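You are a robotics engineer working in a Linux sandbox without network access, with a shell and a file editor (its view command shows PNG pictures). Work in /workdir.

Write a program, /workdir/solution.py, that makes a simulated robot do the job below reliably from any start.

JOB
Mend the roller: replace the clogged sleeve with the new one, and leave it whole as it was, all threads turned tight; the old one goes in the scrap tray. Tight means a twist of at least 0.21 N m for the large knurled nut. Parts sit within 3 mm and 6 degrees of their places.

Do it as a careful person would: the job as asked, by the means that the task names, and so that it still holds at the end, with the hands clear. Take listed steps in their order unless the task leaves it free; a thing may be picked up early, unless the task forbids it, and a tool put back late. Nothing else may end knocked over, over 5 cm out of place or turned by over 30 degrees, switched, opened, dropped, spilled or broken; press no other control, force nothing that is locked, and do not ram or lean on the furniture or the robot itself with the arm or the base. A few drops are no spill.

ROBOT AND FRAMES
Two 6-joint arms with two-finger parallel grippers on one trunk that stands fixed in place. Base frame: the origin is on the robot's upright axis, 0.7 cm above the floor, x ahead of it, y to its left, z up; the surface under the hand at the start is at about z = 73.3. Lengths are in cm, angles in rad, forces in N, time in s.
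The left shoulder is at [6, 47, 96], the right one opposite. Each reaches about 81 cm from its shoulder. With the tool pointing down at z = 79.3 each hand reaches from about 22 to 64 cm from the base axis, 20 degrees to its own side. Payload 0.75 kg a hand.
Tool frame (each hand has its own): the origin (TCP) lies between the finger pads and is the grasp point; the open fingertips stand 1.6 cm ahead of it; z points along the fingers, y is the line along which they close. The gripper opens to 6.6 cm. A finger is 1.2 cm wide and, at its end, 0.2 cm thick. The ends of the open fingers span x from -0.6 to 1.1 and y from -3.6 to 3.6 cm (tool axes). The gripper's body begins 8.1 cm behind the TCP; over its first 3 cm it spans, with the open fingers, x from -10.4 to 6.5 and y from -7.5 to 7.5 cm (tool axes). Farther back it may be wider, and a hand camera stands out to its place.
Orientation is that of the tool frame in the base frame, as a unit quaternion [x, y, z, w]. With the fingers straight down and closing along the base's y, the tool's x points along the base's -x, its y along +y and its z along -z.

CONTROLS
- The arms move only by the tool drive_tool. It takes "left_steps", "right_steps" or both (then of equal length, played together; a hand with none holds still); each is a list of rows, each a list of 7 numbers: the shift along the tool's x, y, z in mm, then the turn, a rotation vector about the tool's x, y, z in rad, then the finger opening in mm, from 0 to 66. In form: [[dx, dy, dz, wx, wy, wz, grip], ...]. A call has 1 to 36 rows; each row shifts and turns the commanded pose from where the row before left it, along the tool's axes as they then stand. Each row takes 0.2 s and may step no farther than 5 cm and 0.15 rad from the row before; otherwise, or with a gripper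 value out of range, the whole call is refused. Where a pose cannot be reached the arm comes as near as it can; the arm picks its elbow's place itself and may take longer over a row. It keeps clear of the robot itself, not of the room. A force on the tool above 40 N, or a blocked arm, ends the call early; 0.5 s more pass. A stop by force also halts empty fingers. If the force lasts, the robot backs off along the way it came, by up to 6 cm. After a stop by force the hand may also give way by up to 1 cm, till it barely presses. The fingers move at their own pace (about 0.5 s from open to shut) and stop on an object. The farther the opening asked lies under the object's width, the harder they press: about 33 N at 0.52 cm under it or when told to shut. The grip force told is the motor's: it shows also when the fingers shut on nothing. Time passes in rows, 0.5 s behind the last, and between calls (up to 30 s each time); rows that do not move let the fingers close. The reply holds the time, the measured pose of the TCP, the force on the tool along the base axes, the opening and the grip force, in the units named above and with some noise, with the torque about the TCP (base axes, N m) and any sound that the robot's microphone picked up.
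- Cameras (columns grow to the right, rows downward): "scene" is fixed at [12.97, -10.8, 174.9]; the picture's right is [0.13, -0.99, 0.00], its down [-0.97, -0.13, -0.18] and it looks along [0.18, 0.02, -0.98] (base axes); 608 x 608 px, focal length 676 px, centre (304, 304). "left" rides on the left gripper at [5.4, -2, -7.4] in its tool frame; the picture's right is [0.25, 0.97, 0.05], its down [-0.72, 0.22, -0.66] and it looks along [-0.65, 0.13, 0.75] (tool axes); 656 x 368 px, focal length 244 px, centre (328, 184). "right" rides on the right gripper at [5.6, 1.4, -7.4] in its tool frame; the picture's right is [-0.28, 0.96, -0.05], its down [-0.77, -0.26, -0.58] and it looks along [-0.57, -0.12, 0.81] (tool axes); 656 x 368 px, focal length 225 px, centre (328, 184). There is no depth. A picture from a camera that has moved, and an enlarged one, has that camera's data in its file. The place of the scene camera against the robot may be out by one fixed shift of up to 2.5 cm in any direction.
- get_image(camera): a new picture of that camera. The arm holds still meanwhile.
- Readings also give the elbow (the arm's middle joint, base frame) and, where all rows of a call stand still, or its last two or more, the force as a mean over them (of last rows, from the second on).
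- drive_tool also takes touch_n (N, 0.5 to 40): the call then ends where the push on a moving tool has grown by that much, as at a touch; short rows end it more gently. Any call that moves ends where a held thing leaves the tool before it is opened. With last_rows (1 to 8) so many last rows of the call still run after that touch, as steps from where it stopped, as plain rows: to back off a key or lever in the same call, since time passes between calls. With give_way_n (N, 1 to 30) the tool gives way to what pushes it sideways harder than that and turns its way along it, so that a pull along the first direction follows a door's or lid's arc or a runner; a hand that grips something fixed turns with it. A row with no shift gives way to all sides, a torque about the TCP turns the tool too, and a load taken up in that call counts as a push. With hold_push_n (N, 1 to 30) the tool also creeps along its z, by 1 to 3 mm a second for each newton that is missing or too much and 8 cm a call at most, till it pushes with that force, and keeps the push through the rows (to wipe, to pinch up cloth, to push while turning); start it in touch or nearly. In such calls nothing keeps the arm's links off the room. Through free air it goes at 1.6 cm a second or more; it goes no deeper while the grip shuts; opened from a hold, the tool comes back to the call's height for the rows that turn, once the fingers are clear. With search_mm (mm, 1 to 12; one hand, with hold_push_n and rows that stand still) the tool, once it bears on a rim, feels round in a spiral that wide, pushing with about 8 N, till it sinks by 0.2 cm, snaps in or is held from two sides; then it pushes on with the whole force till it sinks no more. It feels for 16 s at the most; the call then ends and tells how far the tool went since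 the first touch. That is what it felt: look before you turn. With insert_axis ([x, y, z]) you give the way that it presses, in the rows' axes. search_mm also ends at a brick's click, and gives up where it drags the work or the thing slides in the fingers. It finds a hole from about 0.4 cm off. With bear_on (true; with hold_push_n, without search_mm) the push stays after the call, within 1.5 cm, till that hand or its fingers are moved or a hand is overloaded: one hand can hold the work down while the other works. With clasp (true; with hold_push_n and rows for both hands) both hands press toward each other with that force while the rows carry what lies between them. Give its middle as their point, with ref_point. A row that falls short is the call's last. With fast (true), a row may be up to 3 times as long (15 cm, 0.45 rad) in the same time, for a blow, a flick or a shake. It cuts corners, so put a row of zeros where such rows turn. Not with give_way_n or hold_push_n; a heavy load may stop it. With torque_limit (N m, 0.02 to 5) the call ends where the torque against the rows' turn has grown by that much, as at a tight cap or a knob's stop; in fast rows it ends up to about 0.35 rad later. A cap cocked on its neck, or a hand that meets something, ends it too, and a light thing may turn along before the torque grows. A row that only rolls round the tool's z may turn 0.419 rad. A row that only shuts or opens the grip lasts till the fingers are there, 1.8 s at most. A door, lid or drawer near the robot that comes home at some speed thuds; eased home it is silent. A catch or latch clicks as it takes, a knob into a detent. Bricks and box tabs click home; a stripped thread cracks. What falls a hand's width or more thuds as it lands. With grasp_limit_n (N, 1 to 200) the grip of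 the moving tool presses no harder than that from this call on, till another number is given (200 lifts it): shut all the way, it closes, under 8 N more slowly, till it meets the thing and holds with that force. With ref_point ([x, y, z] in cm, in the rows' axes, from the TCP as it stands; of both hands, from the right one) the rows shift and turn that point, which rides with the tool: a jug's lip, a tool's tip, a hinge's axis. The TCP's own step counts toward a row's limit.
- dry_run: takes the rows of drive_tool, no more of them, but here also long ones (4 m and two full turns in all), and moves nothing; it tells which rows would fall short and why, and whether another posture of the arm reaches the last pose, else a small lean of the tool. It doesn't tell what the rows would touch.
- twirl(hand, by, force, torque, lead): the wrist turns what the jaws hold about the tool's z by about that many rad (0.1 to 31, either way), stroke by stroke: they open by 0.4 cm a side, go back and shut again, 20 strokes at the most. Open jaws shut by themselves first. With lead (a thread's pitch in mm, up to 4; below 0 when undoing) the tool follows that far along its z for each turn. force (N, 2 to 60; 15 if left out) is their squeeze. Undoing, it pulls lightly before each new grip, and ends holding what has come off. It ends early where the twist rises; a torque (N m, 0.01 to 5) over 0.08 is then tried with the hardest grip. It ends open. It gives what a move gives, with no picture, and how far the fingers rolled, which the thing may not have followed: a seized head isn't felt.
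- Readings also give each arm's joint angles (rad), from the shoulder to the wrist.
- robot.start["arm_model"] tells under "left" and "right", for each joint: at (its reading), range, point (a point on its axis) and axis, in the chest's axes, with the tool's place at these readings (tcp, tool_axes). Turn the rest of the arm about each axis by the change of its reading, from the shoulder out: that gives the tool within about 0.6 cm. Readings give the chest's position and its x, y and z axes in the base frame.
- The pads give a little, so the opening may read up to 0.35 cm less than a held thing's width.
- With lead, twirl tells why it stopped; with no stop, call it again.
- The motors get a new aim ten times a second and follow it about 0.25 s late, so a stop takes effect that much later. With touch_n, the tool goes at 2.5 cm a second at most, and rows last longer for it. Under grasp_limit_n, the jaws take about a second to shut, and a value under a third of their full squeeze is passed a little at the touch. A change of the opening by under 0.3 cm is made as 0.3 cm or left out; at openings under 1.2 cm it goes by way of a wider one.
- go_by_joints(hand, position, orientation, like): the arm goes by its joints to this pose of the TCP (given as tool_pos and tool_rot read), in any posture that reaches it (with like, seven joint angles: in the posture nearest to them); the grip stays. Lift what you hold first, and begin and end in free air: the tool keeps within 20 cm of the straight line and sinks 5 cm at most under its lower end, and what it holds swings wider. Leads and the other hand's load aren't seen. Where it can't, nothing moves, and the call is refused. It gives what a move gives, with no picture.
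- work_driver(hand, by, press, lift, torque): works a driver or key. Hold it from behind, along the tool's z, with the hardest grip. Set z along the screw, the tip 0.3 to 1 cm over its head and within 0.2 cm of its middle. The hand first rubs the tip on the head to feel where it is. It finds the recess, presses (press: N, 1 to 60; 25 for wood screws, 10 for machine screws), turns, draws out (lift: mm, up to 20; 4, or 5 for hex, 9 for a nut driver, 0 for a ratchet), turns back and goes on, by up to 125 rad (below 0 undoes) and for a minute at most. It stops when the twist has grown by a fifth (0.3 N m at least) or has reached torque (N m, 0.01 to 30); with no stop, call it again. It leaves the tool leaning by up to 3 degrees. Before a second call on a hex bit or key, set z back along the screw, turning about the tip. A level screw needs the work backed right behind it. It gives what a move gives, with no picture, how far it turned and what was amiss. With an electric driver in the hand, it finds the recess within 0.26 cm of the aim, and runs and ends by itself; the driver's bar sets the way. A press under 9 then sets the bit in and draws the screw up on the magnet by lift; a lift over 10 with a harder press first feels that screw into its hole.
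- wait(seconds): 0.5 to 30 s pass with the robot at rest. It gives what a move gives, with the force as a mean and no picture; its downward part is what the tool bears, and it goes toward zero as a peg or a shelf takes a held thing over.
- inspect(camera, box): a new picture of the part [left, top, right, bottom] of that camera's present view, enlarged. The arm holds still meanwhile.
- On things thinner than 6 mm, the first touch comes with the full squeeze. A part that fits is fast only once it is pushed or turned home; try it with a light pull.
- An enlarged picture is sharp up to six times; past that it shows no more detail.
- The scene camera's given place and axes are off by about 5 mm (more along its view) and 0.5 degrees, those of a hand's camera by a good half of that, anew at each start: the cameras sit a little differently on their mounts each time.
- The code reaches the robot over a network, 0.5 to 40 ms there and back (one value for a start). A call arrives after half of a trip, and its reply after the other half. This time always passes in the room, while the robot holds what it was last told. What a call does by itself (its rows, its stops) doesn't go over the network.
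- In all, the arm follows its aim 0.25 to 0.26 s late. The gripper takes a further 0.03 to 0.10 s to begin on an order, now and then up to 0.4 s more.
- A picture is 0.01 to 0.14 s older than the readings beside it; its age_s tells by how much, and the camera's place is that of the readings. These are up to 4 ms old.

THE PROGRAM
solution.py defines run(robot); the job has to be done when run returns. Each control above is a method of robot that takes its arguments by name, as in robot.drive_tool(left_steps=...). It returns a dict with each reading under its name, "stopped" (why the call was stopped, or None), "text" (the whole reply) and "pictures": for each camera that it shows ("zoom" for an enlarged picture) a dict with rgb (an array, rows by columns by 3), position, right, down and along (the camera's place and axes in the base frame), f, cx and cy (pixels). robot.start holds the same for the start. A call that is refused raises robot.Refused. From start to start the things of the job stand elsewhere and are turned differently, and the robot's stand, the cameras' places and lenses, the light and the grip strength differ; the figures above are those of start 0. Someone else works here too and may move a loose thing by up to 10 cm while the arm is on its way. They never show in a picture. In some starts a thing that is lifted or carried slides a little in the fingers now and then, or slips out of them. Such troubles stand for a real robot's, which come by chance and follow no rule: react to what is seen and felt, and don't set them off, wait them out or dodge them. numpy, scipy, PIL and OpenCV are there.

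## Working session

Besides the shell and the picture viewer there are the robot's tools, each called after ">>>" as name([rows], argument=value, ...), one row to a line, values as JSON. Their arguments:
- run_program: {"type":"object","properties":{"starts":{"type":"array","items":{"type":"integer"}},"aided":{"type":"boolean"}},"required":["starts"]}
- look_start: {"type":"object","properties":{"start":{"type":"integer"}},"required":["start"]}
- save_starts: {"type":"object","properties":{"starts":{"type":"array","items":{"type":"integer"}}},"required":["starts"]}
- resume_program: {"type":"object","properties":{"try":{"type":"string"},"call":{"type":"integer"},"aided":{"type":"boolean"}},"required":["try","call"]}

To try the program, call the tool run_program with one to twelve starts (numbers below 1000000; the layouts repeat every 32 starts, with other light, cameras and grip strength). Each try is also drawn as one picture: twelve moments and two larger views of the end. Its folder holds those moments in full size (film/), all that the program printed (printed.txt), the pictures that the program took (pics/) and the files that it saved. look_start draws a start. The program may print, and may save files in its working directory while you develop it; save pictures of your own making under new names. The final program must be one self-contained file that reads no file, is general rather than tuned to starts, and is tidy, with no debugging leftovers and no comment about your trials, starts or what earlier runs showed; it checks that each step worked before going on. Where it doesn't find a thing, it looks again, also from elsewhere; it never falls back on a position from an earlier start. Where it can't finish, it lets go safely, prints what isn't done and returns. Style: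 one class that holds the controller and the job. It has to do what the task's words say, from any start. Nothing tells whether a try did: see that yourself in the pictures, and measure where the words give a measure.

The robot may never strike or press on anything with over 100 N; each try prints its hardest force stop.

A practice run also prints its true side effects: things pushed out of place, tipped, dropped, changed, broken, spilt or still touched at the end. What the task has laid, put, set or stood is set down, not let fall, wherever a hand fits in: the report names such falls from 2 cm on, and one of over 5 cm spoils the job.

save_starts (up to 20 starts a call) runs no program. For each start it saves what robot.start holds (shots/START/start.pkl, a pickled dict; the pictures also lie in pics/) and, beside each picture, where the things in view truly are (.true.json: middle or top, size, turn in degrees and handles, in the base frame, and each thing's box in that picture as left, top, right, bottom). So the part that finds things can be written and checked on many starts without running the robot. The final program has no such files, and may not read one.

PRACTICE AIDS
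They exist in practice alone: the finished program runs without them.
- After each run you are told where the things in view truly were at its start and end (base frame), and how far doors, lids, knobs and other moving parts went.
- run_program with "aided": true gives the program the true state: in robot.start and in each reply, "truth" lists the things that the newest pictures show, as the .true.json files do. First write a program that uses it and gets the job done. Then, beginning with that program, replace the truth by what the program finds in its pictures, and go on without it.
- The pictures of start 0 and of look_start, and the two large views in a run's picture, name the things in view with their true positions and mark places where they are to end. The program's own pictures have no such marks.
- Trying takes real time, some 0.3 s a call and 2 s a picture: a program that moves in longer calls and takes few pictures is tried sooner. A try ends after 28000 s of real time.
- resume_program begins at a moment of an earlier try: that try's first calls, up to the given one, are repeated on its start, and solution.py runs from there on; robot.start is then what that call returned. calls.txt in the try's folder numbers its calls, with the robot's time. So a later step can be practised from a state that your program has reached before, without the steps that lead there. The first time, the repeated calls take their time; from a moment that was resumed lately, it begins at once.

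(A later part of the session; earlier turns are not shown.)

>>> run_program(starts=[163,164,165,166,167,168,169,170,171,172])

```text
start 163: the program ran to its end; ended at 1193 s after 988 calls; force stops 0; side effects: none; picture: runs/052_start163/film.png
truly, at the start (base frame, cm): blue end disc middle [40.6, 3.8, 80.5], turned -85.0 degrees; new sleeve middle [49.3, -3.4, 80.4], turned 74.0 degrees; blue end disc middle [40.6, 3.8, 90.6], turned -85.0 degrees; steel bush middle [40.6, 3.8, 92.4], turned -85.0 degrees; large knurled nut middle [40.6, 3.8, 94.0], turned -85.0 degrees; black tip cap middle [40.6, 3.8, 96.4], turned -85.0 degrees; clogged sleeve middle [40.6, 3.8, 85.6], turned -85.0 degrees; scrap top [36.3, -14.7, 75.6], turned -93.0 degrees; paint roller frame middle [39.9, 11.8, 85.8], turned -85.0 degrees; scrap tray middle [36.3, -14.7, 76.4], turned -93.0 degrees; roller job board middle [35.6, 1.8, 74.8], turned -92.0 degrees
truly, at the end (base frame, cm): blue end disc middle [40.2, 3.9, 80.5], turned -86.0 degrees; new sleeve middle [40.2, 4.0, 85.5], turned 81.0 degrees; blue end disc middle [40.1, 3.9, 90.6], turned -86.0 degrees; steel bush middle [40.1, 3.9, 92.3], turned -78.0 degrees; large knurled nut middle [40.2, 3.9, 94.0], turned -120.0 degrees; black tip cap middle [40.2, 3.9, 96.4], turned -91.0 degrees; clogged sleeve middle [36.3, -14.7, 80.8], turned -99.0 degrees; scrap top [36.3, -14.7, 75.6], turned -93.0 degrees
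The roller is mended, and the old sleeve is in the scrap tray.

start 164: the program ran to its end; ended at 1115 s after 898 calls; force stops 0; side effects: none; picture: runs/052_start164/film.png
truly, at the start (base frame, cm): blue end disc middle [40.5, -9.8, 80.3], turned -88.0 degrees; new sleeve middle [48.0, -21.4, 80.2], turned -70.0 degrees; blue end disc middle [40.5, -9.8, 89.8], turned -88.0 degrees; steel bush middle [40.5, -9.8, 91.5], turned -88.0 degrees; large knurled nut middle [40.5, -9.8, 93.0], turned -88.0 degrees; black tip cap middle [40.5, -9.8, 95.3], turned -88.0 degrees; clogged sleeve middle [40.5, -9.8, 85.1], turned -88.0 degrees; scrap top [28.2, -28.0, 75.8], turned 176.0 degrees; paint roller frame middle [40.2, -2.3, 85.3], turned -88.0 degrees; scrap tray middle [28.2, -28.0, 76.7], turned 176.0 degrees; roller job board middle [35.6, -9.1, 75.0], turned -93.0 degrees; roller leaflet middle [69.5, -11.3, 87.8], turned -106.0 degrees
truly, at the end (base frame, cm): blue end disc middle [40.3, -9.8, 80.3], turned -90.0 degrees; new sleeve middle [40.3, -9.7, 85.1], turned -49.0 degrees; blue end disc middle [40.2, -9.8, 89.8], turned -90.0 degrees; steel bush middle [40.3, -9.8, 91.5], turned -97.0 degrees; large knurled nut middle [40.2, -9.8, 93.0], turned -167.0 degrees; black tip cap middle [40.2, -9.8, 95.3], turned -87.0 degrees; clogged sleeve middle [28.2, -28.0, 80.7], turned -103.0 degrees; scrap top [28.3, -28.0, 75.8], turned 176.0 degrees; scrap tray middle [28.3, -28.0, 76.7], turned 176.0 degrees
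The roller is mended, and the old sleeve is in the scrap tray.

start 165: the program ran to its end; ended at 1335 s after 1065 calls; force stops 0; side effects: none; picture: runs/052_start165/film.png
truly, at the start (base frame, cm): blue end disc middle [40.5, 12.9, 79.8], turned -93.0 degrees; new sleeve middle [46.5, -5.1, 79.7], turned 143.0 degrees; blue end disc middle [40.5, 12.9, 89.8], turned -93.0 degrees; steel bush middle [40.5, 12.9, 91.6], turned -93.0 degrees; large knurled nut middle [40.5, 12.9, 93.2], turned -93.0 degrees; black tip cap middle [40.5, 12.9, 95.6], turned -93.0 degrees; clogged sleeve middle [40.5, 12.9, 84.8], turned -93.0 degrees; scrap top [29.2, -8.4, 75.0], turned 86.0 degrees; paint roller frame middle [40.9, 20.8, 85.1], turned -93.0 degrees; scrap tray middle [29.2, -8.4, 75.8], turned 86.0 degrees; roller job board middle [36.5, 10.8, 74.1], turned -87.0 degrees
truly, at the end (base frame, cm): blue end disc middle [40.2, 12.9, 79.8], turned -94.0 degrees; new sleeve middle [40.1, 12.9, 84.8], turned 140.0 degrees; blue end disc middle [40.2, 12.9, 89.8], turned -93.0 degrees; steel bush middle [40.2, 12.9, 91.6], turned -95.0 degrees; large knurled nut middle [40.2, 12.9, 93.2], turned -85.0 degrees; black tip cap middle [40.2, 12.9, 95.6], turned -77.0 degrees; clogged sleeve middle [29.1, -8.3, 80.1], turned -109.0 degrees; scrap top [29.2, -8.4, 75.0], turned 86.0 degrees
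Trouble: the cap is not where it was.
The roller is mended, and the old sleeve is in the scrap tray.

start 166: the program ran to its end; ended at 1202 s after 1005 calls; force stops 0; side effects: none; picture: runs/052_start166/film.png
truly, at the start (base frame, cm): blue end disc middle [36.4, 3.9, 80.0], turned -93.0 degrees; new sleeve middle [41.8, -12.4, 79.9], turned 100.0 degrees; blue end disc middle [36.4, 3.9, 90.0], turned -93.0 degrees; steel bush middle [36.4, 3.9, 91.7], turned -93.0 degrees; large knurled nut middle [36.4, 3.9, 93.3], turned -93.0 degrees; black tip cap middle [36.4, 3.9, 95.7], turned -93.0 degrees; clogged sleeve middle [36.4, 3.9, 85.0], turned -93.0 degrees; scrap top [27.2, -16.8, 75.2], turned 78.0 degrees; paint roller frame middle [36.8, 11.8, 85.2], turned -93.0 degrees; scrap tray middle [27.2, -16.8, 76.0], turned 78.0 degrees; roller job board middle [33.8, 1.5, 74.3], turned -93.0 degrees
truly, at the end (base frame, cm): blue end disc middle [36.1, 3.9, 80.0], turned -94.0 degrees; new sleeve middle [36.2, 4.0, 85.0], turned 113.0 degrees; blue end disc middle [36.2, 3.9, 89.9], turned -96.0 degrees; steel bush middle [36.2, 3.9, 91.7], turned -120.0 degrees; large knurled nut middle [36.1, 3.9, 93.3], turned -80.0 degrees; black tip cap middle [36.1, 3.9, 95.7], turned -112.0 degrees; clogged sleeve middle [27.3, -17.1, 80.3], turned -108.0 degrees; scrap top [27.2, -16.7, 75.2], turned 79.0 degrees
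The roller is mended, and the old sleeve is in the scrap tray.

start 167: the program ran to its end; ended at 1152 s after 954 calls; force stops 0; side effects: none; picture: runs/052_start167/film.png
truly, at the start (base frame, cm): blue end disc middle [41.8, -2.3, 79.3], turned -95.0 degrees; new sleeve middle [49.9, -32.0, 79.2], turned 159.0 degrees; blue end disc middle [41.8, -2.3, 89.1], turned -95.0 degrees; steel bush middle [41.8, -2.3, 90.8], turned -95.0 degrees; large knurled nut middle [41.8, -2.3, 92.4], turned -95.0 degrees; black tip cap middle [41.8, -2.3, 94.8], turned -95.0 degrees; clogged sleeve middle [41.8, -2.3, 84.2], turned -95.0 degrees; scrap top [28.0, -28.6, 74.6], turned -80.0 degrees; paint roller frame middle [42.5, 5.4, 84.5], turned -95.0 degrees; roller job board middle [37.7, -7.1, 73.8], turned -89.0 degrees; scrap tray middle [28.0, -28.6, 75.4], turned -80.0 degrees
truly, at the end (base frame, cm): new sleeve middle [41.7, -2.3, 84.2], turned -172.0 degrees; blue end disc middle [41.7, -2.3, 89.1], turned -96.0 degrees; steel bush middle [41.6, -2.4, 90.8], turned -107.0 degrees; large knurled nut middle [41.6, -2.3, 92.4], turned -139.0 degrees; black tip cap middle [41.6, -2.3, 94.8], turned -97.0 degrees; clogged sleeve middle [28.2, -28.3, 79.6], turned -125.0 degrees; scrap top [28.1, -28.5, 74.6], turned -80.0 degrees
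The roller is mended, and the old sleeve is in the scrap tray.

start 168: the program ran to its end; ended at 1245 s after 1073 calls; force stops 0; side effects: none; picture: runs/052_start168/film.png
truly, at the start (base frame, cm): new sleeve middle [43.4, -23.2, 80.7], turned -2.0 degrees; blue end disc middle [37.2, 1.3, 90.6], turned -88.0 degrees; steel bush middle [37.2, 1.3, 92.4], turned -88.0 degrees; large knurled nut middle [37.2, 1.3, 94.2], turned -105.0 degrees; black tip cap middle [37.2, 1.3, 96.3], turned -88.0 degrees; clogged sleeve middle [37.2, 1.3, 85.7], turned -88.0 degrees; scrap top [30.0, -14.7, 76.0], turned 165.0 degrees; paint roller frame middle [36.9, 9.2, 86.0], turned -88.0 degrees; scrap tray middle [30.0, -14.7, 76.8], turned 165.0 degrees; roller job board middle [32.1, -2.0, 75.2], turned -93.0 degrees
truly, at the end (base frame, cm): new sleeve middle [36.7, 1.4, 85.7], turned 21.0 degrees; blue end disc middle [36.7, 1.4, 90.6], turned 11.0 degrees; steel bush middle [36.8, 1.3, 92.3], turned -101.0 degrees; large knurled nut middle [36.7, 1.3, 94.0], turned 30.0 degrees; black tip cap middle [36.7, 1.3, 96.3], turned -94.0 degrees; clogged sleeve middle [30.2, -14.4, 81.0], turned -96.0 degrees; scrap top [30.0, -14.7, 76.0], turned 165.0 degrees
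Trouble: the disc is not where it was.
The roller is mended, and the old sleeve is in the scrap tray.

start 169: the program ran to its end; ended at 1250 s after 999 calls; force stops 0; side effects: none; picture: runs/052_start169/film.png
truly, at the start (base frame, cm): blue end disc middle [41.1, -9.1, 80.0], turned -86.0 degrees; new sleeve middle [50.3, -20.5, 80.0], turned -135.0 degrees; blue end disc middle [41.1, -9.1, 89.4], turned -86.0 degrees; steel bush middle [41.1, -9.1, 91.0], turned -86.0 degrees; large knurled nut middle [41.1, -9.1, 92.8], turned -33.0 degrees; black tip cap middle [41.1, -9.1, 94.8], turned -86.0 degrees; clogged sleeve middle [41.1, -9.1, 84.7], turned -86.0 degrees; scrap top [27.7, -29.2, 75.6], turned 92.0 degrees; paint roller frame middle [40.6, -1.7, 85.0], turned -86.0 degrees; scrap tray middle [27.7, -29.2, 76.4], turned 92.0 degrees; roller job board middle [35.7, -9.2, 74.8], turned -91.0 degrees
truly, at the end (base frame, cm): blue end disc middle [40.8, -9.3, 80.1], turned -87.0 degrees; new sleeve middle [40.9, -9.3, 84.7], turned -113.0 degrees; blue end disc middle [40.9, -9.3, 89.4], turned -102.0 degrees; steel bush middle [40.9, -9.3, 91.0], turned -87.0 degrees; large knurled nut middle [40.8, -9.3, 92.6], turned -25.0 degrees; black tip cap middle [40.8, -9.3, 94.8], turned -26.0 degrees; clogged sleeve middle [28.0, -28.9, 80.4], turned -101.0 degrees; scrap top [27.6, -29.2, 75.6], turned 92.0 degrees; scrap tray middle [27.6, -29.2, 76.4], turned 92.0 degrees
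Trouble: the cap does not come off.
The roller is mended, and the old sleeve is in the scrap tray.

start 170: the program ran to its end; ended at 1106 s after 910 calls; force stops 0; side effects: none; picture: runs/052_start170/film.png
truly, at the start (base frame, cm): new sleeve middle [54.3, -9.5, 80.6], turned -96.0 degrees; blue end disc middle [46.7, 11.0, 91.1], turned -77.0 degrees; steel bush middle [46.7, 11.0, 93.0], turned -77.0 degrees; large knurled nut middle [46.7, 11.0, 94.7], turned -77.0 degrees; black tip cap middle [46.7, 11.0, 97.2], turned -77.0 degrees; clogged sleeve middle [46.7, 11.0, 85.9], turned -77.0 degrees; scrap top [33.6, -12.5, 75.7], turned 92.0 degrees; paint roller frame middle [44.9, 19.0, 86.2], turned -77.0 degrees; roller job board middle [41.0, 6.3, 74.8], turned -88.0 degrees
truly, at the end (base frame, cm): blue end disc middle [46.6, 11.0, 80.7], turned -78.0 degrees; new sleeve middle [46.6, 11.0, 85.9], turned -148.0 degrees; blue end disc middle [46.6, 11.0, 91.1], turned -79.0 degrees; steel bush middle [46.5, 11.0, 92.9], turned 13.0 degrees; large knurled nut middle [46.5, 11.0, 94.6], turned -114.0 degrees; black tip cap middle [46.5, 11.0, 97.2], turned -72.0 degrees; clogged sleeve middle [33.5, -12.8, 81.0], turned -101.0 degrees; scrap top [33.6, -12.4, 75.7], turned 92.0 degrees
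The roller is mended, and the old sleeve is in the scrap tray.

start 171: the program ran to its end; ended at 1138 s after 974 calls; force stops 0; side effects: none; picture: runs/052_start171/film.png
truly, at the start (base frame, cm): blue end disc middle [35.7, 1.0, 80.0], turned -86.0 degrees; new sleeve middle [45.0, -20.4, 79.9], turned 101.0 degrees; blue end disc middle [35.7, 1.0, 90.2], turned -86.0 degrees; steel bush middle [35.7, 1.0, 92.0], turned -86.0 degrees; large knurled nut middle [35.7, 1.0, 93.8], turned -119.0 degrees; black tip cap middle [35.7, 1.0, 96.2], turned -86.0 degrees; clogged sleeve middle [35.7, 1.0, 85.1], turned -86.0 degrees; scrap top [32.3, -13.9, 75.0], turned 148.0 degrees; scrap tray middle [32.3, -13.9, 75.9], turned 148.0 degrees; roller job board middle [32.4, -2.7, 74.2], turned -86.0 degrees; paint roller frame middle [35.2, 9.1, 85.4], turned -86.0 degrees
truly, at the end (base frame, cm): blue end disc middle [35.5, 1.0, 80.0], turned -87.0 degrees; new sleeve middle [35.6, 1.1, 85.1], turned 123.0 degrees; blue end disc middle [35.6, 1.0, 90.2], turned -87.0 degrees; steel bush middle [35.5, 0.9, 92.0], turned -101.0 degrees; large knurled nut middle [35.5, 0.9, 93.7], turned 126.0 degrees; black tip cap middle [35.5, 0.9, 96.2], turned -84.0 degrees; clogged sleeve middle [32.2, -13.8, 80.3], turned -85.0 degrees; scrap top [32.3, -13.9, 75.0], turned 148.0 degrees
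The roller is mended, and the old sleeve is in the scrap tray.

start 172: the program ran to its end; ended at 1263 s after 1065 calls; force stops 0; side effects: none; picture: runs/052_start172/film.png
truly, at the start (base frame, cm): blue end disc middle [45.0, -7.7, 79.1], turned -84.0 degrees; new sleeve middle [48.4, -32.2, 79.0], turned -174.0 degrees; blue end disc middle [45.0, -7.7, 88.5], turned -84.0 degrees; steel bush middle [45.0, -7.7, 90.1], turned -84.0 degrees; large knurled nut middle [45.0, -7.7, 91.7], turned -84.0 degrees; black tip cap middle [45.0, -7.7, 93.9], turned -84.0 degrees; clogged sleeve middle [45.0, -7.7, 83.8], turned -84.0 degrees; scrap top [30.6, -27.0, 74.6], turned 84.0 degrees; paint roller frame middle [44.3, -0.3, 84.0], turned -84.0 degrees; roller job board middle [40.9, -8.3, 73.8], turned -96.0 degrees; scrap tray middle [30.6, -27.0, 75.4], turned 84.0 degrees
truly, at the end (base frame, cm): blue end disc middle [44.9, -7.7, 79.1], turned -85.0 degrees; new sleeve middle [44.9, -7.6, 83.8], turned -145.0 degrees; blue end disc middle [44.9, -7.7, 88.5], turned -86.0 degrees; steel bush middle [44.9, -7.8, 90.1], turned -81.0 degrees; large knurled nut middle [44.9, -7.8, 91.7], turned -73.0 degrees; black tip cap middle [44.9, -7.8, 93.9], turned -84.0 degrees; clogged sleeve middle [30.6, -26.9, 79.4], turned -84.0 degrees; scrap top [30.6, -27.0, 74.6], turned 84.0 degrees
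The roller is mended, and the old sleeve is in the scrap tray.
```

```bash
cd /workdir; cat dev/nut.py | head -20; ls runs/052_start169 runs/052_start169/film; tail -3 runs/052_start169/calls.txt | cut -c1-300; cat runs/052_start169/printed.txt | tail -5
python3 - <<'E'
import glob,cv2,numpy as np
ims=[]
for d in sorted(glob.glob('/workdir/runs/052_start*')):
    F=sorted(glob.glob(d+'/film/*.png'));im=cv2.imread(F[-1]);k=380/im.shape[1];im=cv2.resize(im,None,fx=k,fy=k,interpolation=cv2.INTER_AREA);cv2.putText(im,d[-3:],(5,20),0,.7,(0,255,255),2);ims.append(im)
cv2.imwrite('/workdir/dev/end052.png',np.vstack([np.hstack(ims[:5]),np.hstack(ims[5:])]))
E
```

```text
import sys,re
for s in sys.argv[2:]:
    t=open(f'runs/{sys.argv[1]}_start{s}/out.txt').read();t=t[t.find('>screw_on'):];print('==',s)
    o=''
    for l in t.split('\n'):
        l=l.strip()
        if l.startswith('accept'):o+='\nd'+re.search(r'd(\[.*\])',l)[1].replace('  ',' ')
        elif l.startswith('roll') and (' 0.08 ' in l or ' 0.10 ' in l):o+=' %d'%round(100*float(re.search(r'T(\S+)',l)[1]))
        elif l.startswith('roll') and ' 5.20 ' in l:o+=' R'+(re.search(r'row (\d+)',l)[1] if 'stopped' in l else '')+l[l.rfind(' T'):]
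        elif l.startswith('shut'):o+=' ['+l[l.rfind(' w')+1:]+']'
        elif l.startswith('>put_on') or 'RAISED' in l:o+=' '+l;break
    print(o[:1500])
runs/052_start169:
calls.txt
film
film.png
pics
printed.txt
solution.py

runs/052_start169/film:
00_0s.png
01_33s.png
02_96s.png
03_155s.png
04_215s.png
05_296s.png
06_423s.png
07_588s.png
08_763s.png
09_944s.png
10_1121s.png
11_1250s.png
997 1247.3 s go_by_joints
998 1248.5 s go_by_joints
999 1249.8 s go_by_joints
Trouble: the cap does not come off.
The roller is mended, and the old sleeve is in the scrap tray.
```

View /workdir/runs/052_start169/film.png

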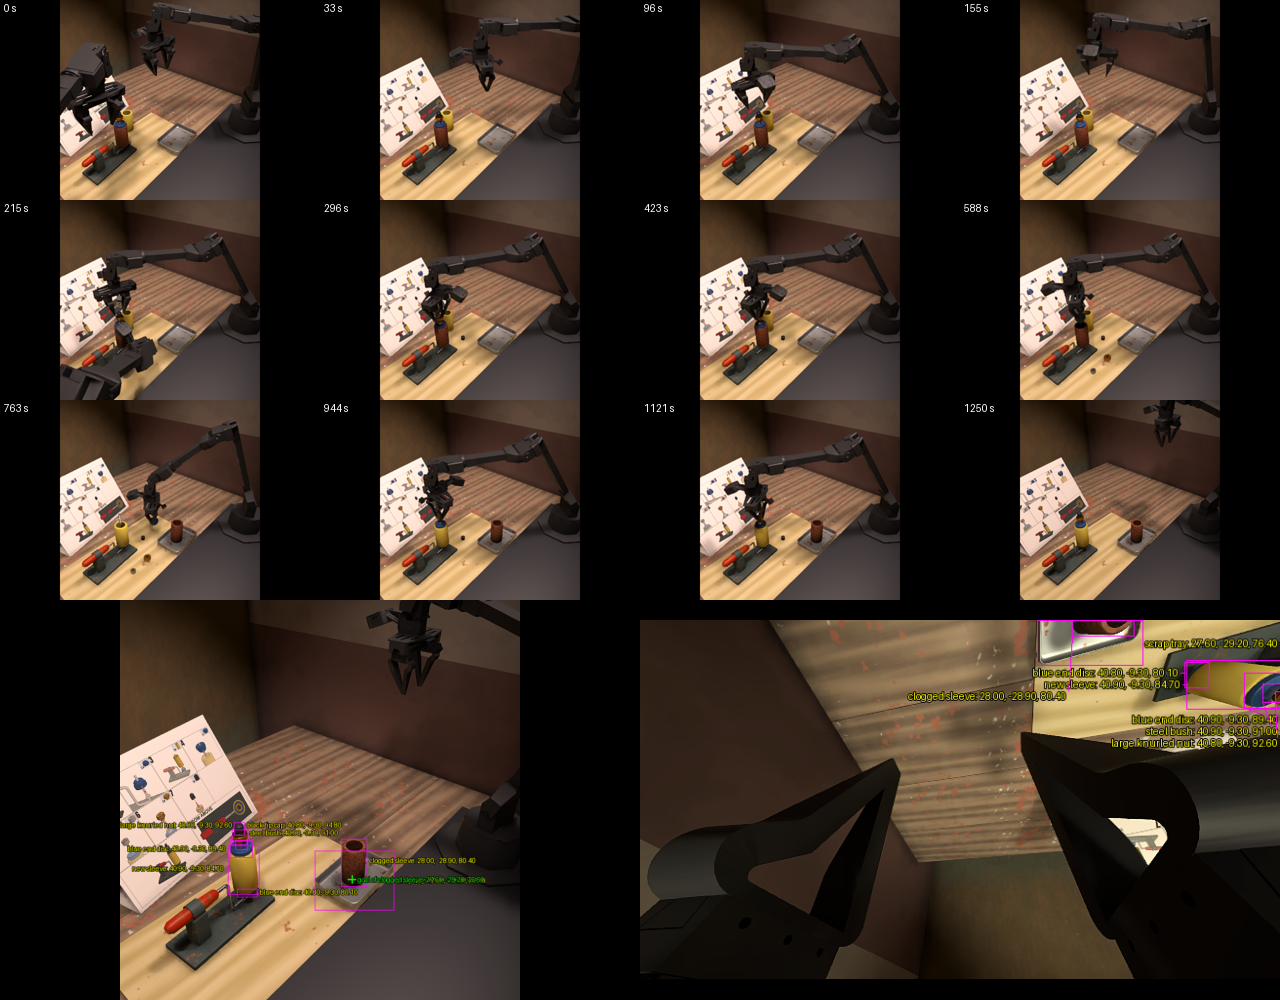

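View /workdir/dev/end052.png

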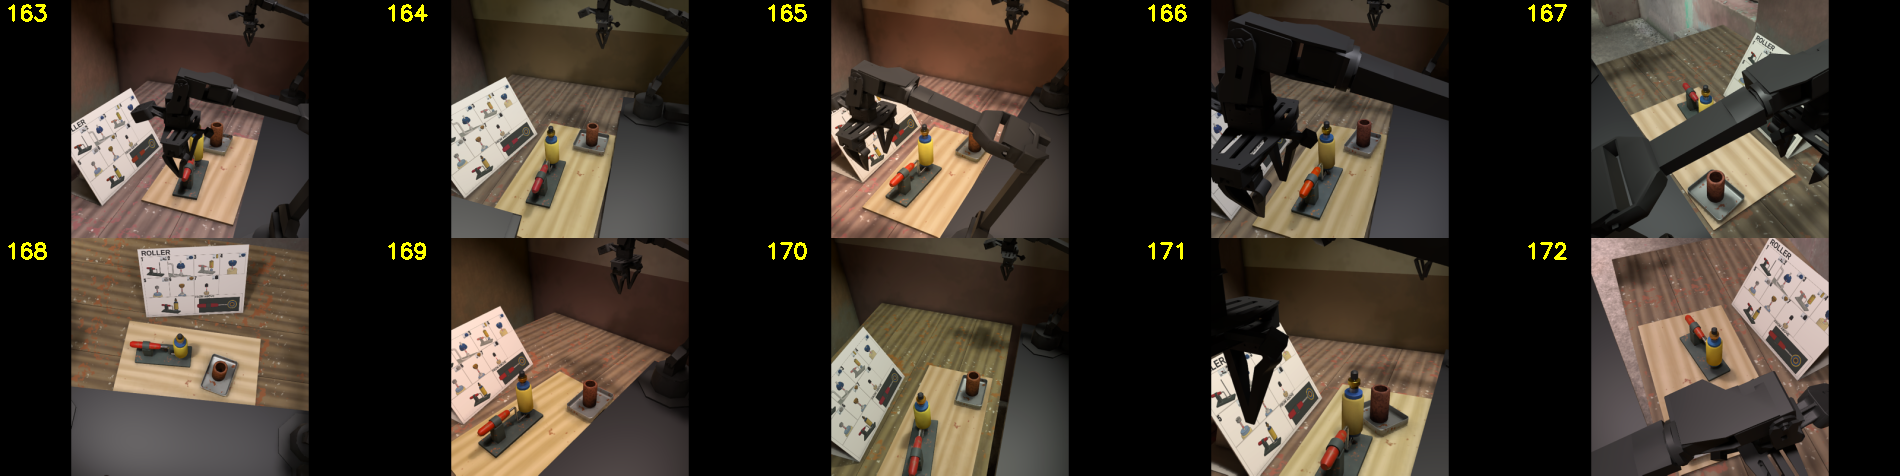

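>>> run_program(starts=[173,174,175,177,183,184,189,192,194,208])

```text
start 173: the program ran to its end; ended at 1127 s after 935 calls; force stops 0; side effects: none; picture: runs/053_start173/film.png
truly, at the start (base frame, cm): blue end disc middle [43.7, 5.6, 79.9], turned -79.0 degrees; new sleeve middle [43.1, -10.8, 79.7], turned -37.0 degrees; blue end disc middle [43.7, 5.6, 90.4], turned -79.0 degrees; steel bush middle [43.7, 5.6, 92.2], turned -79.0 degrees; large knurled nut middle [43.7, 5.6, 94.1], turned -166.0 degrees; black tip cap middle [43.7, 5.6, 96.5], turned -79.0 degrees; clogged sleeve middle [43.7, 5.6, 85.1], turned -79.0 degrees; scrap top [27.9, -14.9, 74.7], turned 83.0 degrees; paint roller frame middle [42.1, 13.8, 85.4], turned -79.0 degrees; scrap tray middle [27.9, -14.9, 75.5], turned 83.0 degrees; roller job board middle [36.0, 4.6, 73.9], turned -94.0 degrees
truly, at the end (base frame, cm): blue end disc middle [43.5, 5.6, 79.8], turned -81.0 degrees; new sleeve middle [43.6, 5.7, 85.1], turned -31.0 degrees; blue end disc middle [43.6, 5.7, 90.4], turned -80.0 degrees; steel bush middle [43.5, 5.8, 92.2], turned -113.0 degrees; large knurled nut middle [43.5, 5.7, 93.9], turned 130.0 degrees; black tip cap middle [43.5, 5.7, 96.5], turned -78.0 degrees; clogged sleeve middle [27.9, -13.9, 80.1], turned -94.0 degrees; scrap top [27.9, -14.9, 74.7], turned 83.0 degrees
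The roller is mended, and the old sleeve is in the scrap tray.

start 174: the program ran to its end; ended at 1229 s after 1002 calls; force stops 0; side effects: none; picture: runs/053_start174/film.png
truly, at the start (base frame, cm): blue end disc middle [45.0, 7.2, 79.9], turned -76.0 degrees; new sleeve middle [48.6, -8.5, 79.8], turned -104.0 degrees; blue end disc middle [45.0, 7.2, 90.3], turned -76.0 degrees; steel bush middle [45.0, 7.2, 92.2], turned -76.0 degrees; large knurled nut middle [45.0, 7.2, 93.9], turned -76.0 degrees; black tip cap middle [45.0, 7.2, 96.4], turned -76.0 degrees; clogged sleeve middle [45.0, 7.2, 85.1], turned -76.0 degrees; scrap top [28.0, -10.8, 74.9], turned 89.0 degrees; paint roller frame middle [43.0, 15.2, 85.4], turned -76.0 degrees; scrap tray middle [28.0, -10.8, 75.6], turned 89.0 degrees; roller job board middle [36.5, 7.0, 74.1], turned -95.0 degrees
truly, at the end (base frame, cm): new sleeve middle [44.4, 6.9, 85.1], turned -128.0 degrees; blue end disc middle [44.4, 7.0, 90.3], turned -78.0 degrees; steel bush middle [44.4, 7.1, 92.1], turned -70.0 degrees; large knurled nut middle [44.3, 7.0, 93.8], turned -83.0 degrees; black tip cap middle [44.3, 7.0, 96.4], turned -72.0 degrees; clogged sleeve middle [27.9, -10.7, 80.2], turned -98.0 degrees; scrap top [27.9, -10.8, 74.9], turned 89.0 degrees
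The roller is mended, and the old sleeve is in the scrap tray.

start 175: the program ran to its end; ended at 1104 s after 936 calls; force stops 0; side effects: none; picture: runs/053_start175/film.png
truly, at the start (base frame, cm): blue end disc middle [39.1, -0.3, 80.9], turned -81.0 degrees; new sleeve middle [45.1, -21.4, 80.8], turned -49.0 degrees; blue end disc middle [39.1, -0.3, 91.1], turned -81.0 degrees; steel bush middle [39.1, -0.3, 92.9], turned -81.0 degrees; large knurled nut middle [39.1, -0.3, 94.7], turned 174.0 degrees; black tip cap middle [39.1, -0.3, 97.0], turned -81.0 degrees; clogged sleeve middle [39.1, -0.3, 86.0], turned -81.0 degrees; scrap top [30.1, -16.7, 76.0], turned 99.0 degrees; paint roller frame middle [37.8, 7.7, 86.3], turned -81.0 degrees; scrap tray middle [30.1, -16.7, 76.7], turned 99.0 degrees; roller job board middle [36.4, 0.5, 75.1], turned -86.0 degrees
truly, at the end (base frame, cm): blue end disc middle [39.3, -0.1, 80.9], turned -81.0 degrees; new sleeve middle [39.3, -0.1, 86.0], turned -20.0 degrees; blue end disc middle [39.3, -0.2, 91.1], turned -80.0 degrees; steel bush middle [39.2, -0.2, 92.9], turned -77.0 degrees; large knurled nut middle [39.2, -0.2, 94.6], turned -42.0 degrees; black tip cap middle [39.2, -0.2, 97.0], turned -72.0 degrees; clogged sleeve middle [29.7, -16.7, 81.2], turned -89.0 degrees; scrap top [30.2, -16.6, 76.0], turned 99.0 degrees
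The roller is mended, and the old sleeve is in the scrap tray.

start 177: the program ran to its end; ended at 1315 s after 1120 calls; force stops 0; side effects: none; picture: runs/053_start177/film.png
truly, at the start (base frame, cm): new sleeve middle [52.1, 4.9, 79.7], turned -149.0 degrees; blue end disc middle [40.7, 7.5, 90.4], turned -103.0 degrees; steel bush middle [40.7, 7.5, 92.2], turned -103.0 degrees; large knurled nut middle [40.7, 7.5, 94.0], turned -127.0 degrees; black tip cap middle [40.7, 7.5, 96.4], turned -103.0 degrees; clogged sleeve middle [40.7, 7.5, 85.1], turned -103.0 degrees; scrap top [41.7, -20.6, 74.7], turned -110.0 degrees; paint roller frame middle [42.6, 15.6, 85.4], turned -103.0 degrees; scrap tray middle [41.7, -20.6, 75.5], turned -110.0 degrees; roller job board middle [37.8, 5.4, 73.9], turned -97.0 degrees
truly, at the end (base frame, cm): new sleeve middle [40.4, 7.7, 85.1], turned -140.0 degrees; blue end disc middle [40.3, 7.7, 90.4], turned -142.0 degrees; steel bush middle [40.4, 7.6, 92.2], turned -111.0 degrees; large knurled nut middle [40.3, 7.6, 93.9], turned -58.0 degrees; black tip cap middle [40.3, 7.6, 96.4], turned -132.0 degrees; clogged sleeve middle [41.8, -20.5, 80.1], turned -15.0 degrees; scrap top [41.7, -20.5, 74.7], turned -110.0 degrees
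Trouble: the nut slipped out of the fingers.
Trouble: the cap is not where it was.
The roller is mended, and the old sleeve is in the scrap tray.

start 183: the program ran to its end; ended at 1241 s after 1036 calls; force stops 0; side effects: none; picture: runs/053_start183/film.png
truly, at the start (base frame, cm): new sleeve middle [49.9, -16.6, 80.3], turned -19.0 degrees; blue end disc middle [42.8, 6.5, 90.4], turned -83.0 degrees; steel bush middle [42.8, 6.5, 92.1], turned -83.0 degrees; large knurled nut middle [42.8, 6.5, 94.0], turned 120.0 degrees; black tip cap middle [42.8, 6.5, 96.2], turned -83.0 degrees; clogged sleeve middle [42.8, 6.5, 85.4], turned -83.0 degrees; scrap top [32.8, -14.7, 75.5], turned 91.0 degrees; paint roller frame middle [41.9, 14.3, 85.6], turned -83.0 degrees; scrap tray middle [32.8, -14.7, 76.4], turned 91.0 degrees; roller job board middle [38.3, 5.8, 74.7], turned -86.0 degrees
truly, at the end (base frame, cm): new sleeve middle [42.4, 6.7, 85.4], turned -88.0 degrees; blue end disc middle [42.4, 6.7, 90.4], turned -91.0 degrees; steel bush middle [42.4, 6.7, 92.1], turned -85.0 degrees; large knurled nut middle [42.4, 6.6, 93.8], turned -41.0 degrees; black tip cap middle [42.4, 6.6, 96.2], turned -83.0 degrees; clogged sleeve middle [32.9, -14.9, 80.7], turned -101.0 degrees; scrap top [32.8, -14.6, 75.5], turned 91.0 degrees
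The roller is mended, and the old sleeve is in the scrap tray.

start 184: the program ran to its end; ended at 1346 s after 1102 calls; force stops 0; side effects: none; picture: runs/053_start184/film.png
truly, at the start (base frame, cm): blue end disc middle [42.5, 7.9, 80.5], turned -54.0 degrees; new sleeve middle [57.9, 4.2, 80.4], turned -79.0 degrees; blue end disc middle [42.5, 7.9, 91.0], turned -54.0 degrees; steel bush middle [42.5, 7.9, 92.8], turned -54.0 degrees; large knurled nut middle [42.5, 7.9, 94.5], turned -54.0 degrees; black tip cap middle [42.5, 7.9, 97.0], turned -54.0 degrees; clogged sleeve middle [42.5, 7.9, 85.7], turned -54.0 degrees; scrap top [49.0, -10.8, 75.4], turned 132.0 degrees; paint roller frame middle [37.6, 14.6, 86.0], turned -54.0 degrees; roller job board middle [40.5, 5.9, 74.6], turned -43.0 degrees; roller leaflet middle [55.4, 35.1, 87.5], turned -40.0 degrees; scrap tray middle [49.0, -10.8, 76.2], turned 132.0 degrees
truly, at the end (base frame, cm): blue end disc middle [42.4, 7.9, 80.5], turned -55.0 degrees; new sleeve middle [42.5, 7.8, 85.7], turned -47.0 degrees; blue end disc middle [42.4, 7.9, 91.0], turned -61.0 degrees; steel bush middle [42.4, 7.9, 92.8], turned 59.0 degrees; large knurled nut middle [42.4, 7.9, 94.5], turned -94.0 degrees; black tip cap middle [42.4, 7.9, 97.0], turned -58.0 degrees; clogged sleeve middle [49.0, -10.7, 80.8], turned 6.0 degrees; scrap top [49.0, -10.8, 75.4], turned 132.0 degrees; roller leaflet middle [55.4, 35.1, 87.5], turned -40.0 degrees
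Trouble: the new sleeve is not where it was.
The roller is mended, and the old sleeve is in the scrap tray.

start 189: the program ran to its end; ended at 1511 s after 1273 calls; force stops 0; side effects: none; picture: runs/053_start189/film.png
truly, at the start (base frame, cm): blue end disc middle [38.3, 4.4, 80.0], turned -89.0 degrees; new sleeve middle [35.8, -13.1, 79.9], turned 164.0 degrees; blue end disc middle [38.3, 4.3, 89.2], turned -89.0 degrees; steel bush middle [38.3, 4.3, 90.8], turned -89.0 degrees; large knurled nut middle [38.3, 4.4, 92.3], turned -89.0 degrees; black tip cap middle [38.3, 4.4, 94.5], turned -89.0 degrees; clogged sleeve middle [38.3, 4.3, 84.6], turned -89.0 degrees; scrap top [25.8, -15.6, 75.7], turned 85.0 degrees; paint roller frame middle [38.2, 11.6, 84.9], turned -89.0 degrees; scrap tray middle [25.8, -15.6, 76.5], turned 85.0 degrees; roller job board middle [34.9, 1.8, 74.8], turned -95.0 degrees; roller leaflet middle [67.8, 9.2, 87.6], turned -84.0 degrees
truly, at the end (base frame, cm): blue end disc middle [35.8, 4.3, 80.0], turned -98.0 degrees; new sleeve middle [35.7, 4.3, 84.6], turned 172.0 degrees; blue end disc middle [35.8, 4.3, 89.2], turned -34.0 degrees; steel bush middle [35.7, 4.3, 90.8], turned -96.0 degrees; large knurled nut middle [35.8, 4.3, 92.3], turned 62.0 degrees; black tip cap middle [35.8, 4.3, 94.5], turned -88.0 degrees; clogged sleeve middle [25.7, -15.7, 80.4], turned -102.0 degrees; scrap top [25.8, -15.5, 75.7], turned 85.0 degrees
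Trouble: the nut slipped out of the fingers.
Trouble: the nut slipped out of the fingers.
The roller is mended, and the old sleeve is in the scrap tray.

start 192: the program ran to its end; ended at 1140 s after 965 calls; force stops 0; side effects: none; picture: runs/053_start192/film.png
truly, at the start (base frame, cm): blue end disc middle [37.2, -2.4, 79.1], turned -86.0 degrees; new sleeve middle [39.5, -22.4, 79.1], turned -85.0 degrees; blue end disc middle [37.2, -2.4, 88.6], turned -86.0 degrees; steel bush middle [37.2, -2.4, 90.2], turned -86.0 degrees; large knurled nut middle [37.2, -2.4, 92.0], turned 149.0 degrees; black tip cap middle [37.2, -2.4, 94.1], turned -86.0 degrees; clogged sleeve middle [37.2, -2.4, 83.9], turned -86.0 degrees; scrap top [26.4, -21.8, 74.7], turned 86.0 degrees; paint roller frame middle [36.7, 5.1, 84.1], turned -86.0 degrees; scrap tray middle [26.4, -21.8, 75.5], turned 86.0 degrees; roller job board middle [34.2, -5.0, 73.8], turned -93.0 degrees
truly, at the end (base frame, cm): blue end disc middle [36.6, -2.8, 79.2], turned -89.0 degrees; new sleeve middle [36.6, -2.7, 83.9], turned -64.0 degrees; blue end disc middle [36.6, -2.7, 88.6], turned -80.0 degrees; steel bush middle [36.6, -2.7, 90.2], turned -38.0 degrees; large knurled nut middle [36.5, -2.8, 91.8], turned -66.0 degrees; black tip cap middle [36.5, -2.8, 94.1], turned -83.0 degrees; clogged sleeve middle [26.6, -21.7, 79.5], turned -95.0 degrees; scrap top [26.4, -21.8, 74.7], turned 86.0 degrees
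Trouble: the cap does not come off.
The roller is mended, and the old sleeve is in the scrap tray.

start 194: the program ran to its end; ended at 1397 s after 1172 calls; force stops 0; side effects: none; picture: runs/053_start194/film.png
truly, at the start (base frame, cm): new sleeve middle [45.0, -8.2, 79.8], turned 89.0 degrees; blue end disc middle [39.7, 1.8, 89.5], turned -79.0 degrees; steel bush middle [39.7, 1.8, 91.2], turned -79.0 degrees; large knurled nut middle [39.8, 1.8, 92.8], turned -79.0 degrees; black tip cap middle [39.8, 1.8, 95.1], turned -79.0 degrees; clogged sleeve middle [39.7, 1.8, 84.7], turned -79.0 degrees; scrap top [26.4, -20.7, 75.3], turned 87.0 degrees; paint roller frame middle [38.3, 9.2, 85.0], turned -79.0 degrees; scrap tray middle [26.4, -20.7, 76.1], turned 87.0 degrees; roller job board middle [32.9, -1.6, 74.4], turned -90.0 degrees; roller leaflet middle [64.0, 7.0, 87.3], turned -88.0 degrees
truly, at the end (base frame, cm): blue end disc middle [39.7, 1.5, 79.9], turned -83.0 degrees; new sleeve middle [39.7, 1.4, 84.7], turned 97.0 degrees; blue end disc middle [39.7, 1.5, 89.5], turned -85.0 degrees; steel bush middle [39.7, 1.5, 91.2], turned 68.0 degrees; large knurled nut middle [39.6, 1.5, 92.7], turned 71.0 degrees; black tip cap middle [39.6, 1.5, 95.1], turned -79.0 degrees; clogged sleeve middle [26.3, -20.7, 80.2], turned -104.0 degrees; scrap top [26.4, -20.6, 75.3], turned 87.0 degrees
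Trouble: the cap does not come off.
The roller is mended, and the old sleeve is in the scrap tray.

start 208: the program ran to its end; ended at 1238 s after 1000 calls; force stops 0; side effects: none; picture: runs/053_start208/film.png
truly, at the start (base frame, cm): blue end disc middle [51.0, 14.7, 81.0], turned -68.0 degrees; new sleeve middle [52.7, -0.1, 80.9], turned -61.0 degrees; blue end disc middle [51.0, 14.8, 91.6], turned -68.0 degrees; steel bush middle [51.0, 14.8, 93.5], turned -68.0 degrees; large knurled nut middle [51.0, 14.8, 95.2], turned -68.0 degrees; black tip cap middle [51.0, 14.8, 97.7], turned -68.0 degrees; clogged sleeve middle [51.0, 14.7, 86.3], turned -68.0 degrees; scrap top [37.3, -4.8, 75.9], turned 105.0 degrees; scrap tray middle [37.3, -4.8, 76.8], turned 105.0 degrees; paint roller frame middle [47.8, 22.5, 86.6], turned -68.0 degrees
truly, at the end (base frame, cm): new sleeve middle [50.8, 14.8, 86.3], turned -63.0 degrees; blue end disc middle [50.8, 14.8, 91.6], turned -69.0 degrees; steel bush middle [50.8, 14.7, 93.4], turned -62.0 degrees; large knurled nut middle [50.8, 14.8, 95.2], turned 110.0 degrees; black tip cap middle [50.8, 14.8, 97.7], turned -66.0 degrees; clogged sleeve middle [37.1, -5.0, 81.3], turned -90.0 degrees; scrap top [37.3, -4.8, 75.9], turned 105.0 degrees
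The roller is mended, and the old sleeve is in the scrap tray.
```

View /workdir/runs/053_start189/film.png

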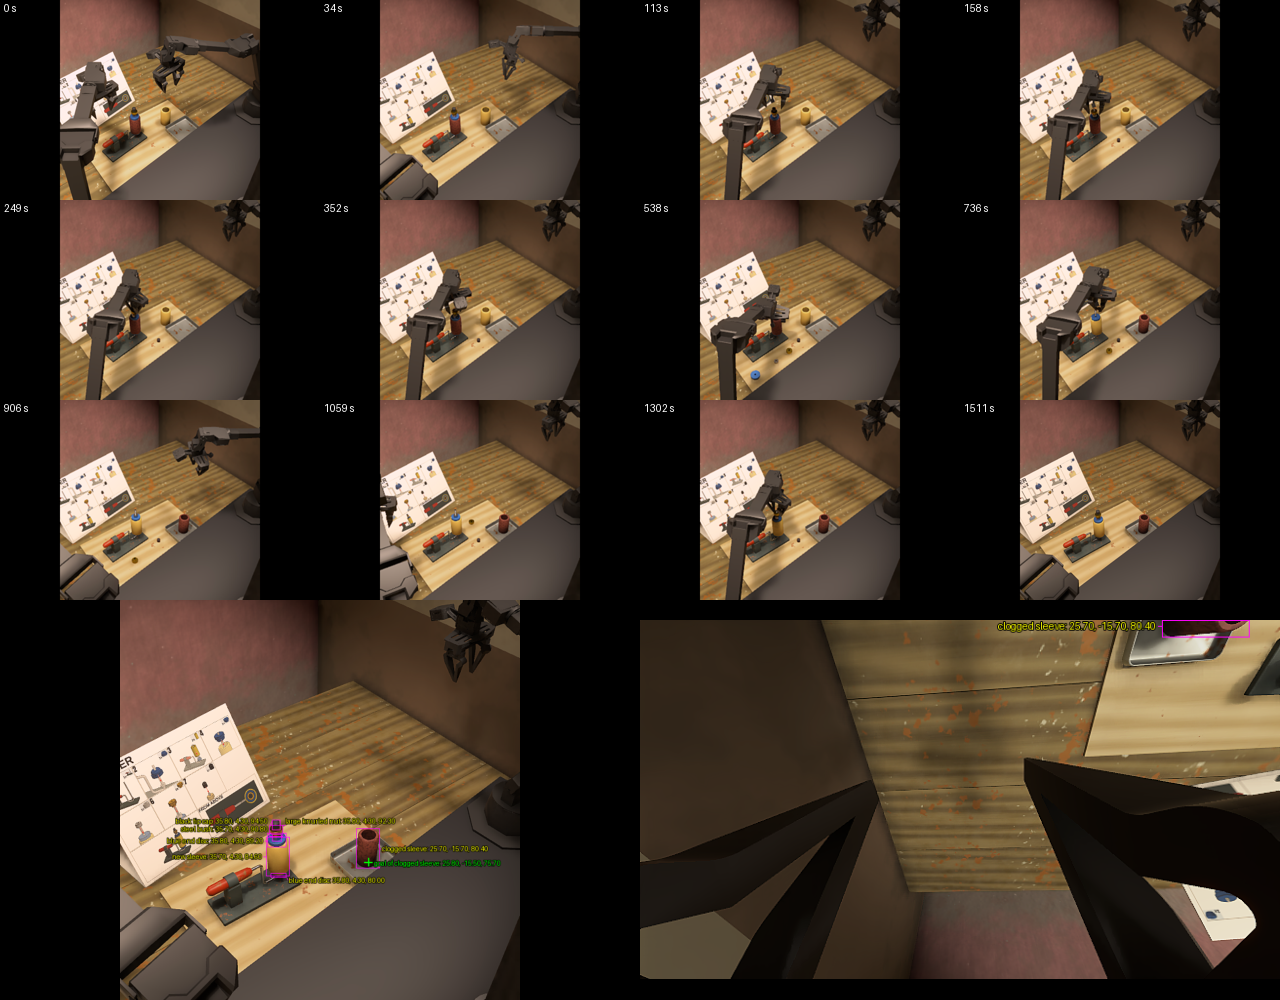

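```bash
cd /workdir; md5sum solution.py runs/052_start163/solution.py runs/053_start208/solution.py; cat runs/05[23]_start*/printed.txt | sort | uniq -c; grep -n -E "truth|pickle|open\(|/workdir|spy" solution.py; tail -3 solution.py
```

```text
d27cc796d4cbce2062f5209db52558cd  solution.py
d27cc796d4cbce2062f5209db52558cd  runs/052_start163/solution.py
d27cc796d4cbce2062f5209db52558cd  runs/053_start208/solution.py
     20 The roller is mended, and the old sleeve is in the scrap tray.
      3 Trouble: the cap does not come off.
      2 Trouble: the cap is not where it was.
      1 Trouble: the disc is not where it was.
      1 Trouble: the new sleeve is not where it was.
      3 Trouble: the nut slipped out of the fingers.

def run(robot):
    RollerMender(robot).mend()
```

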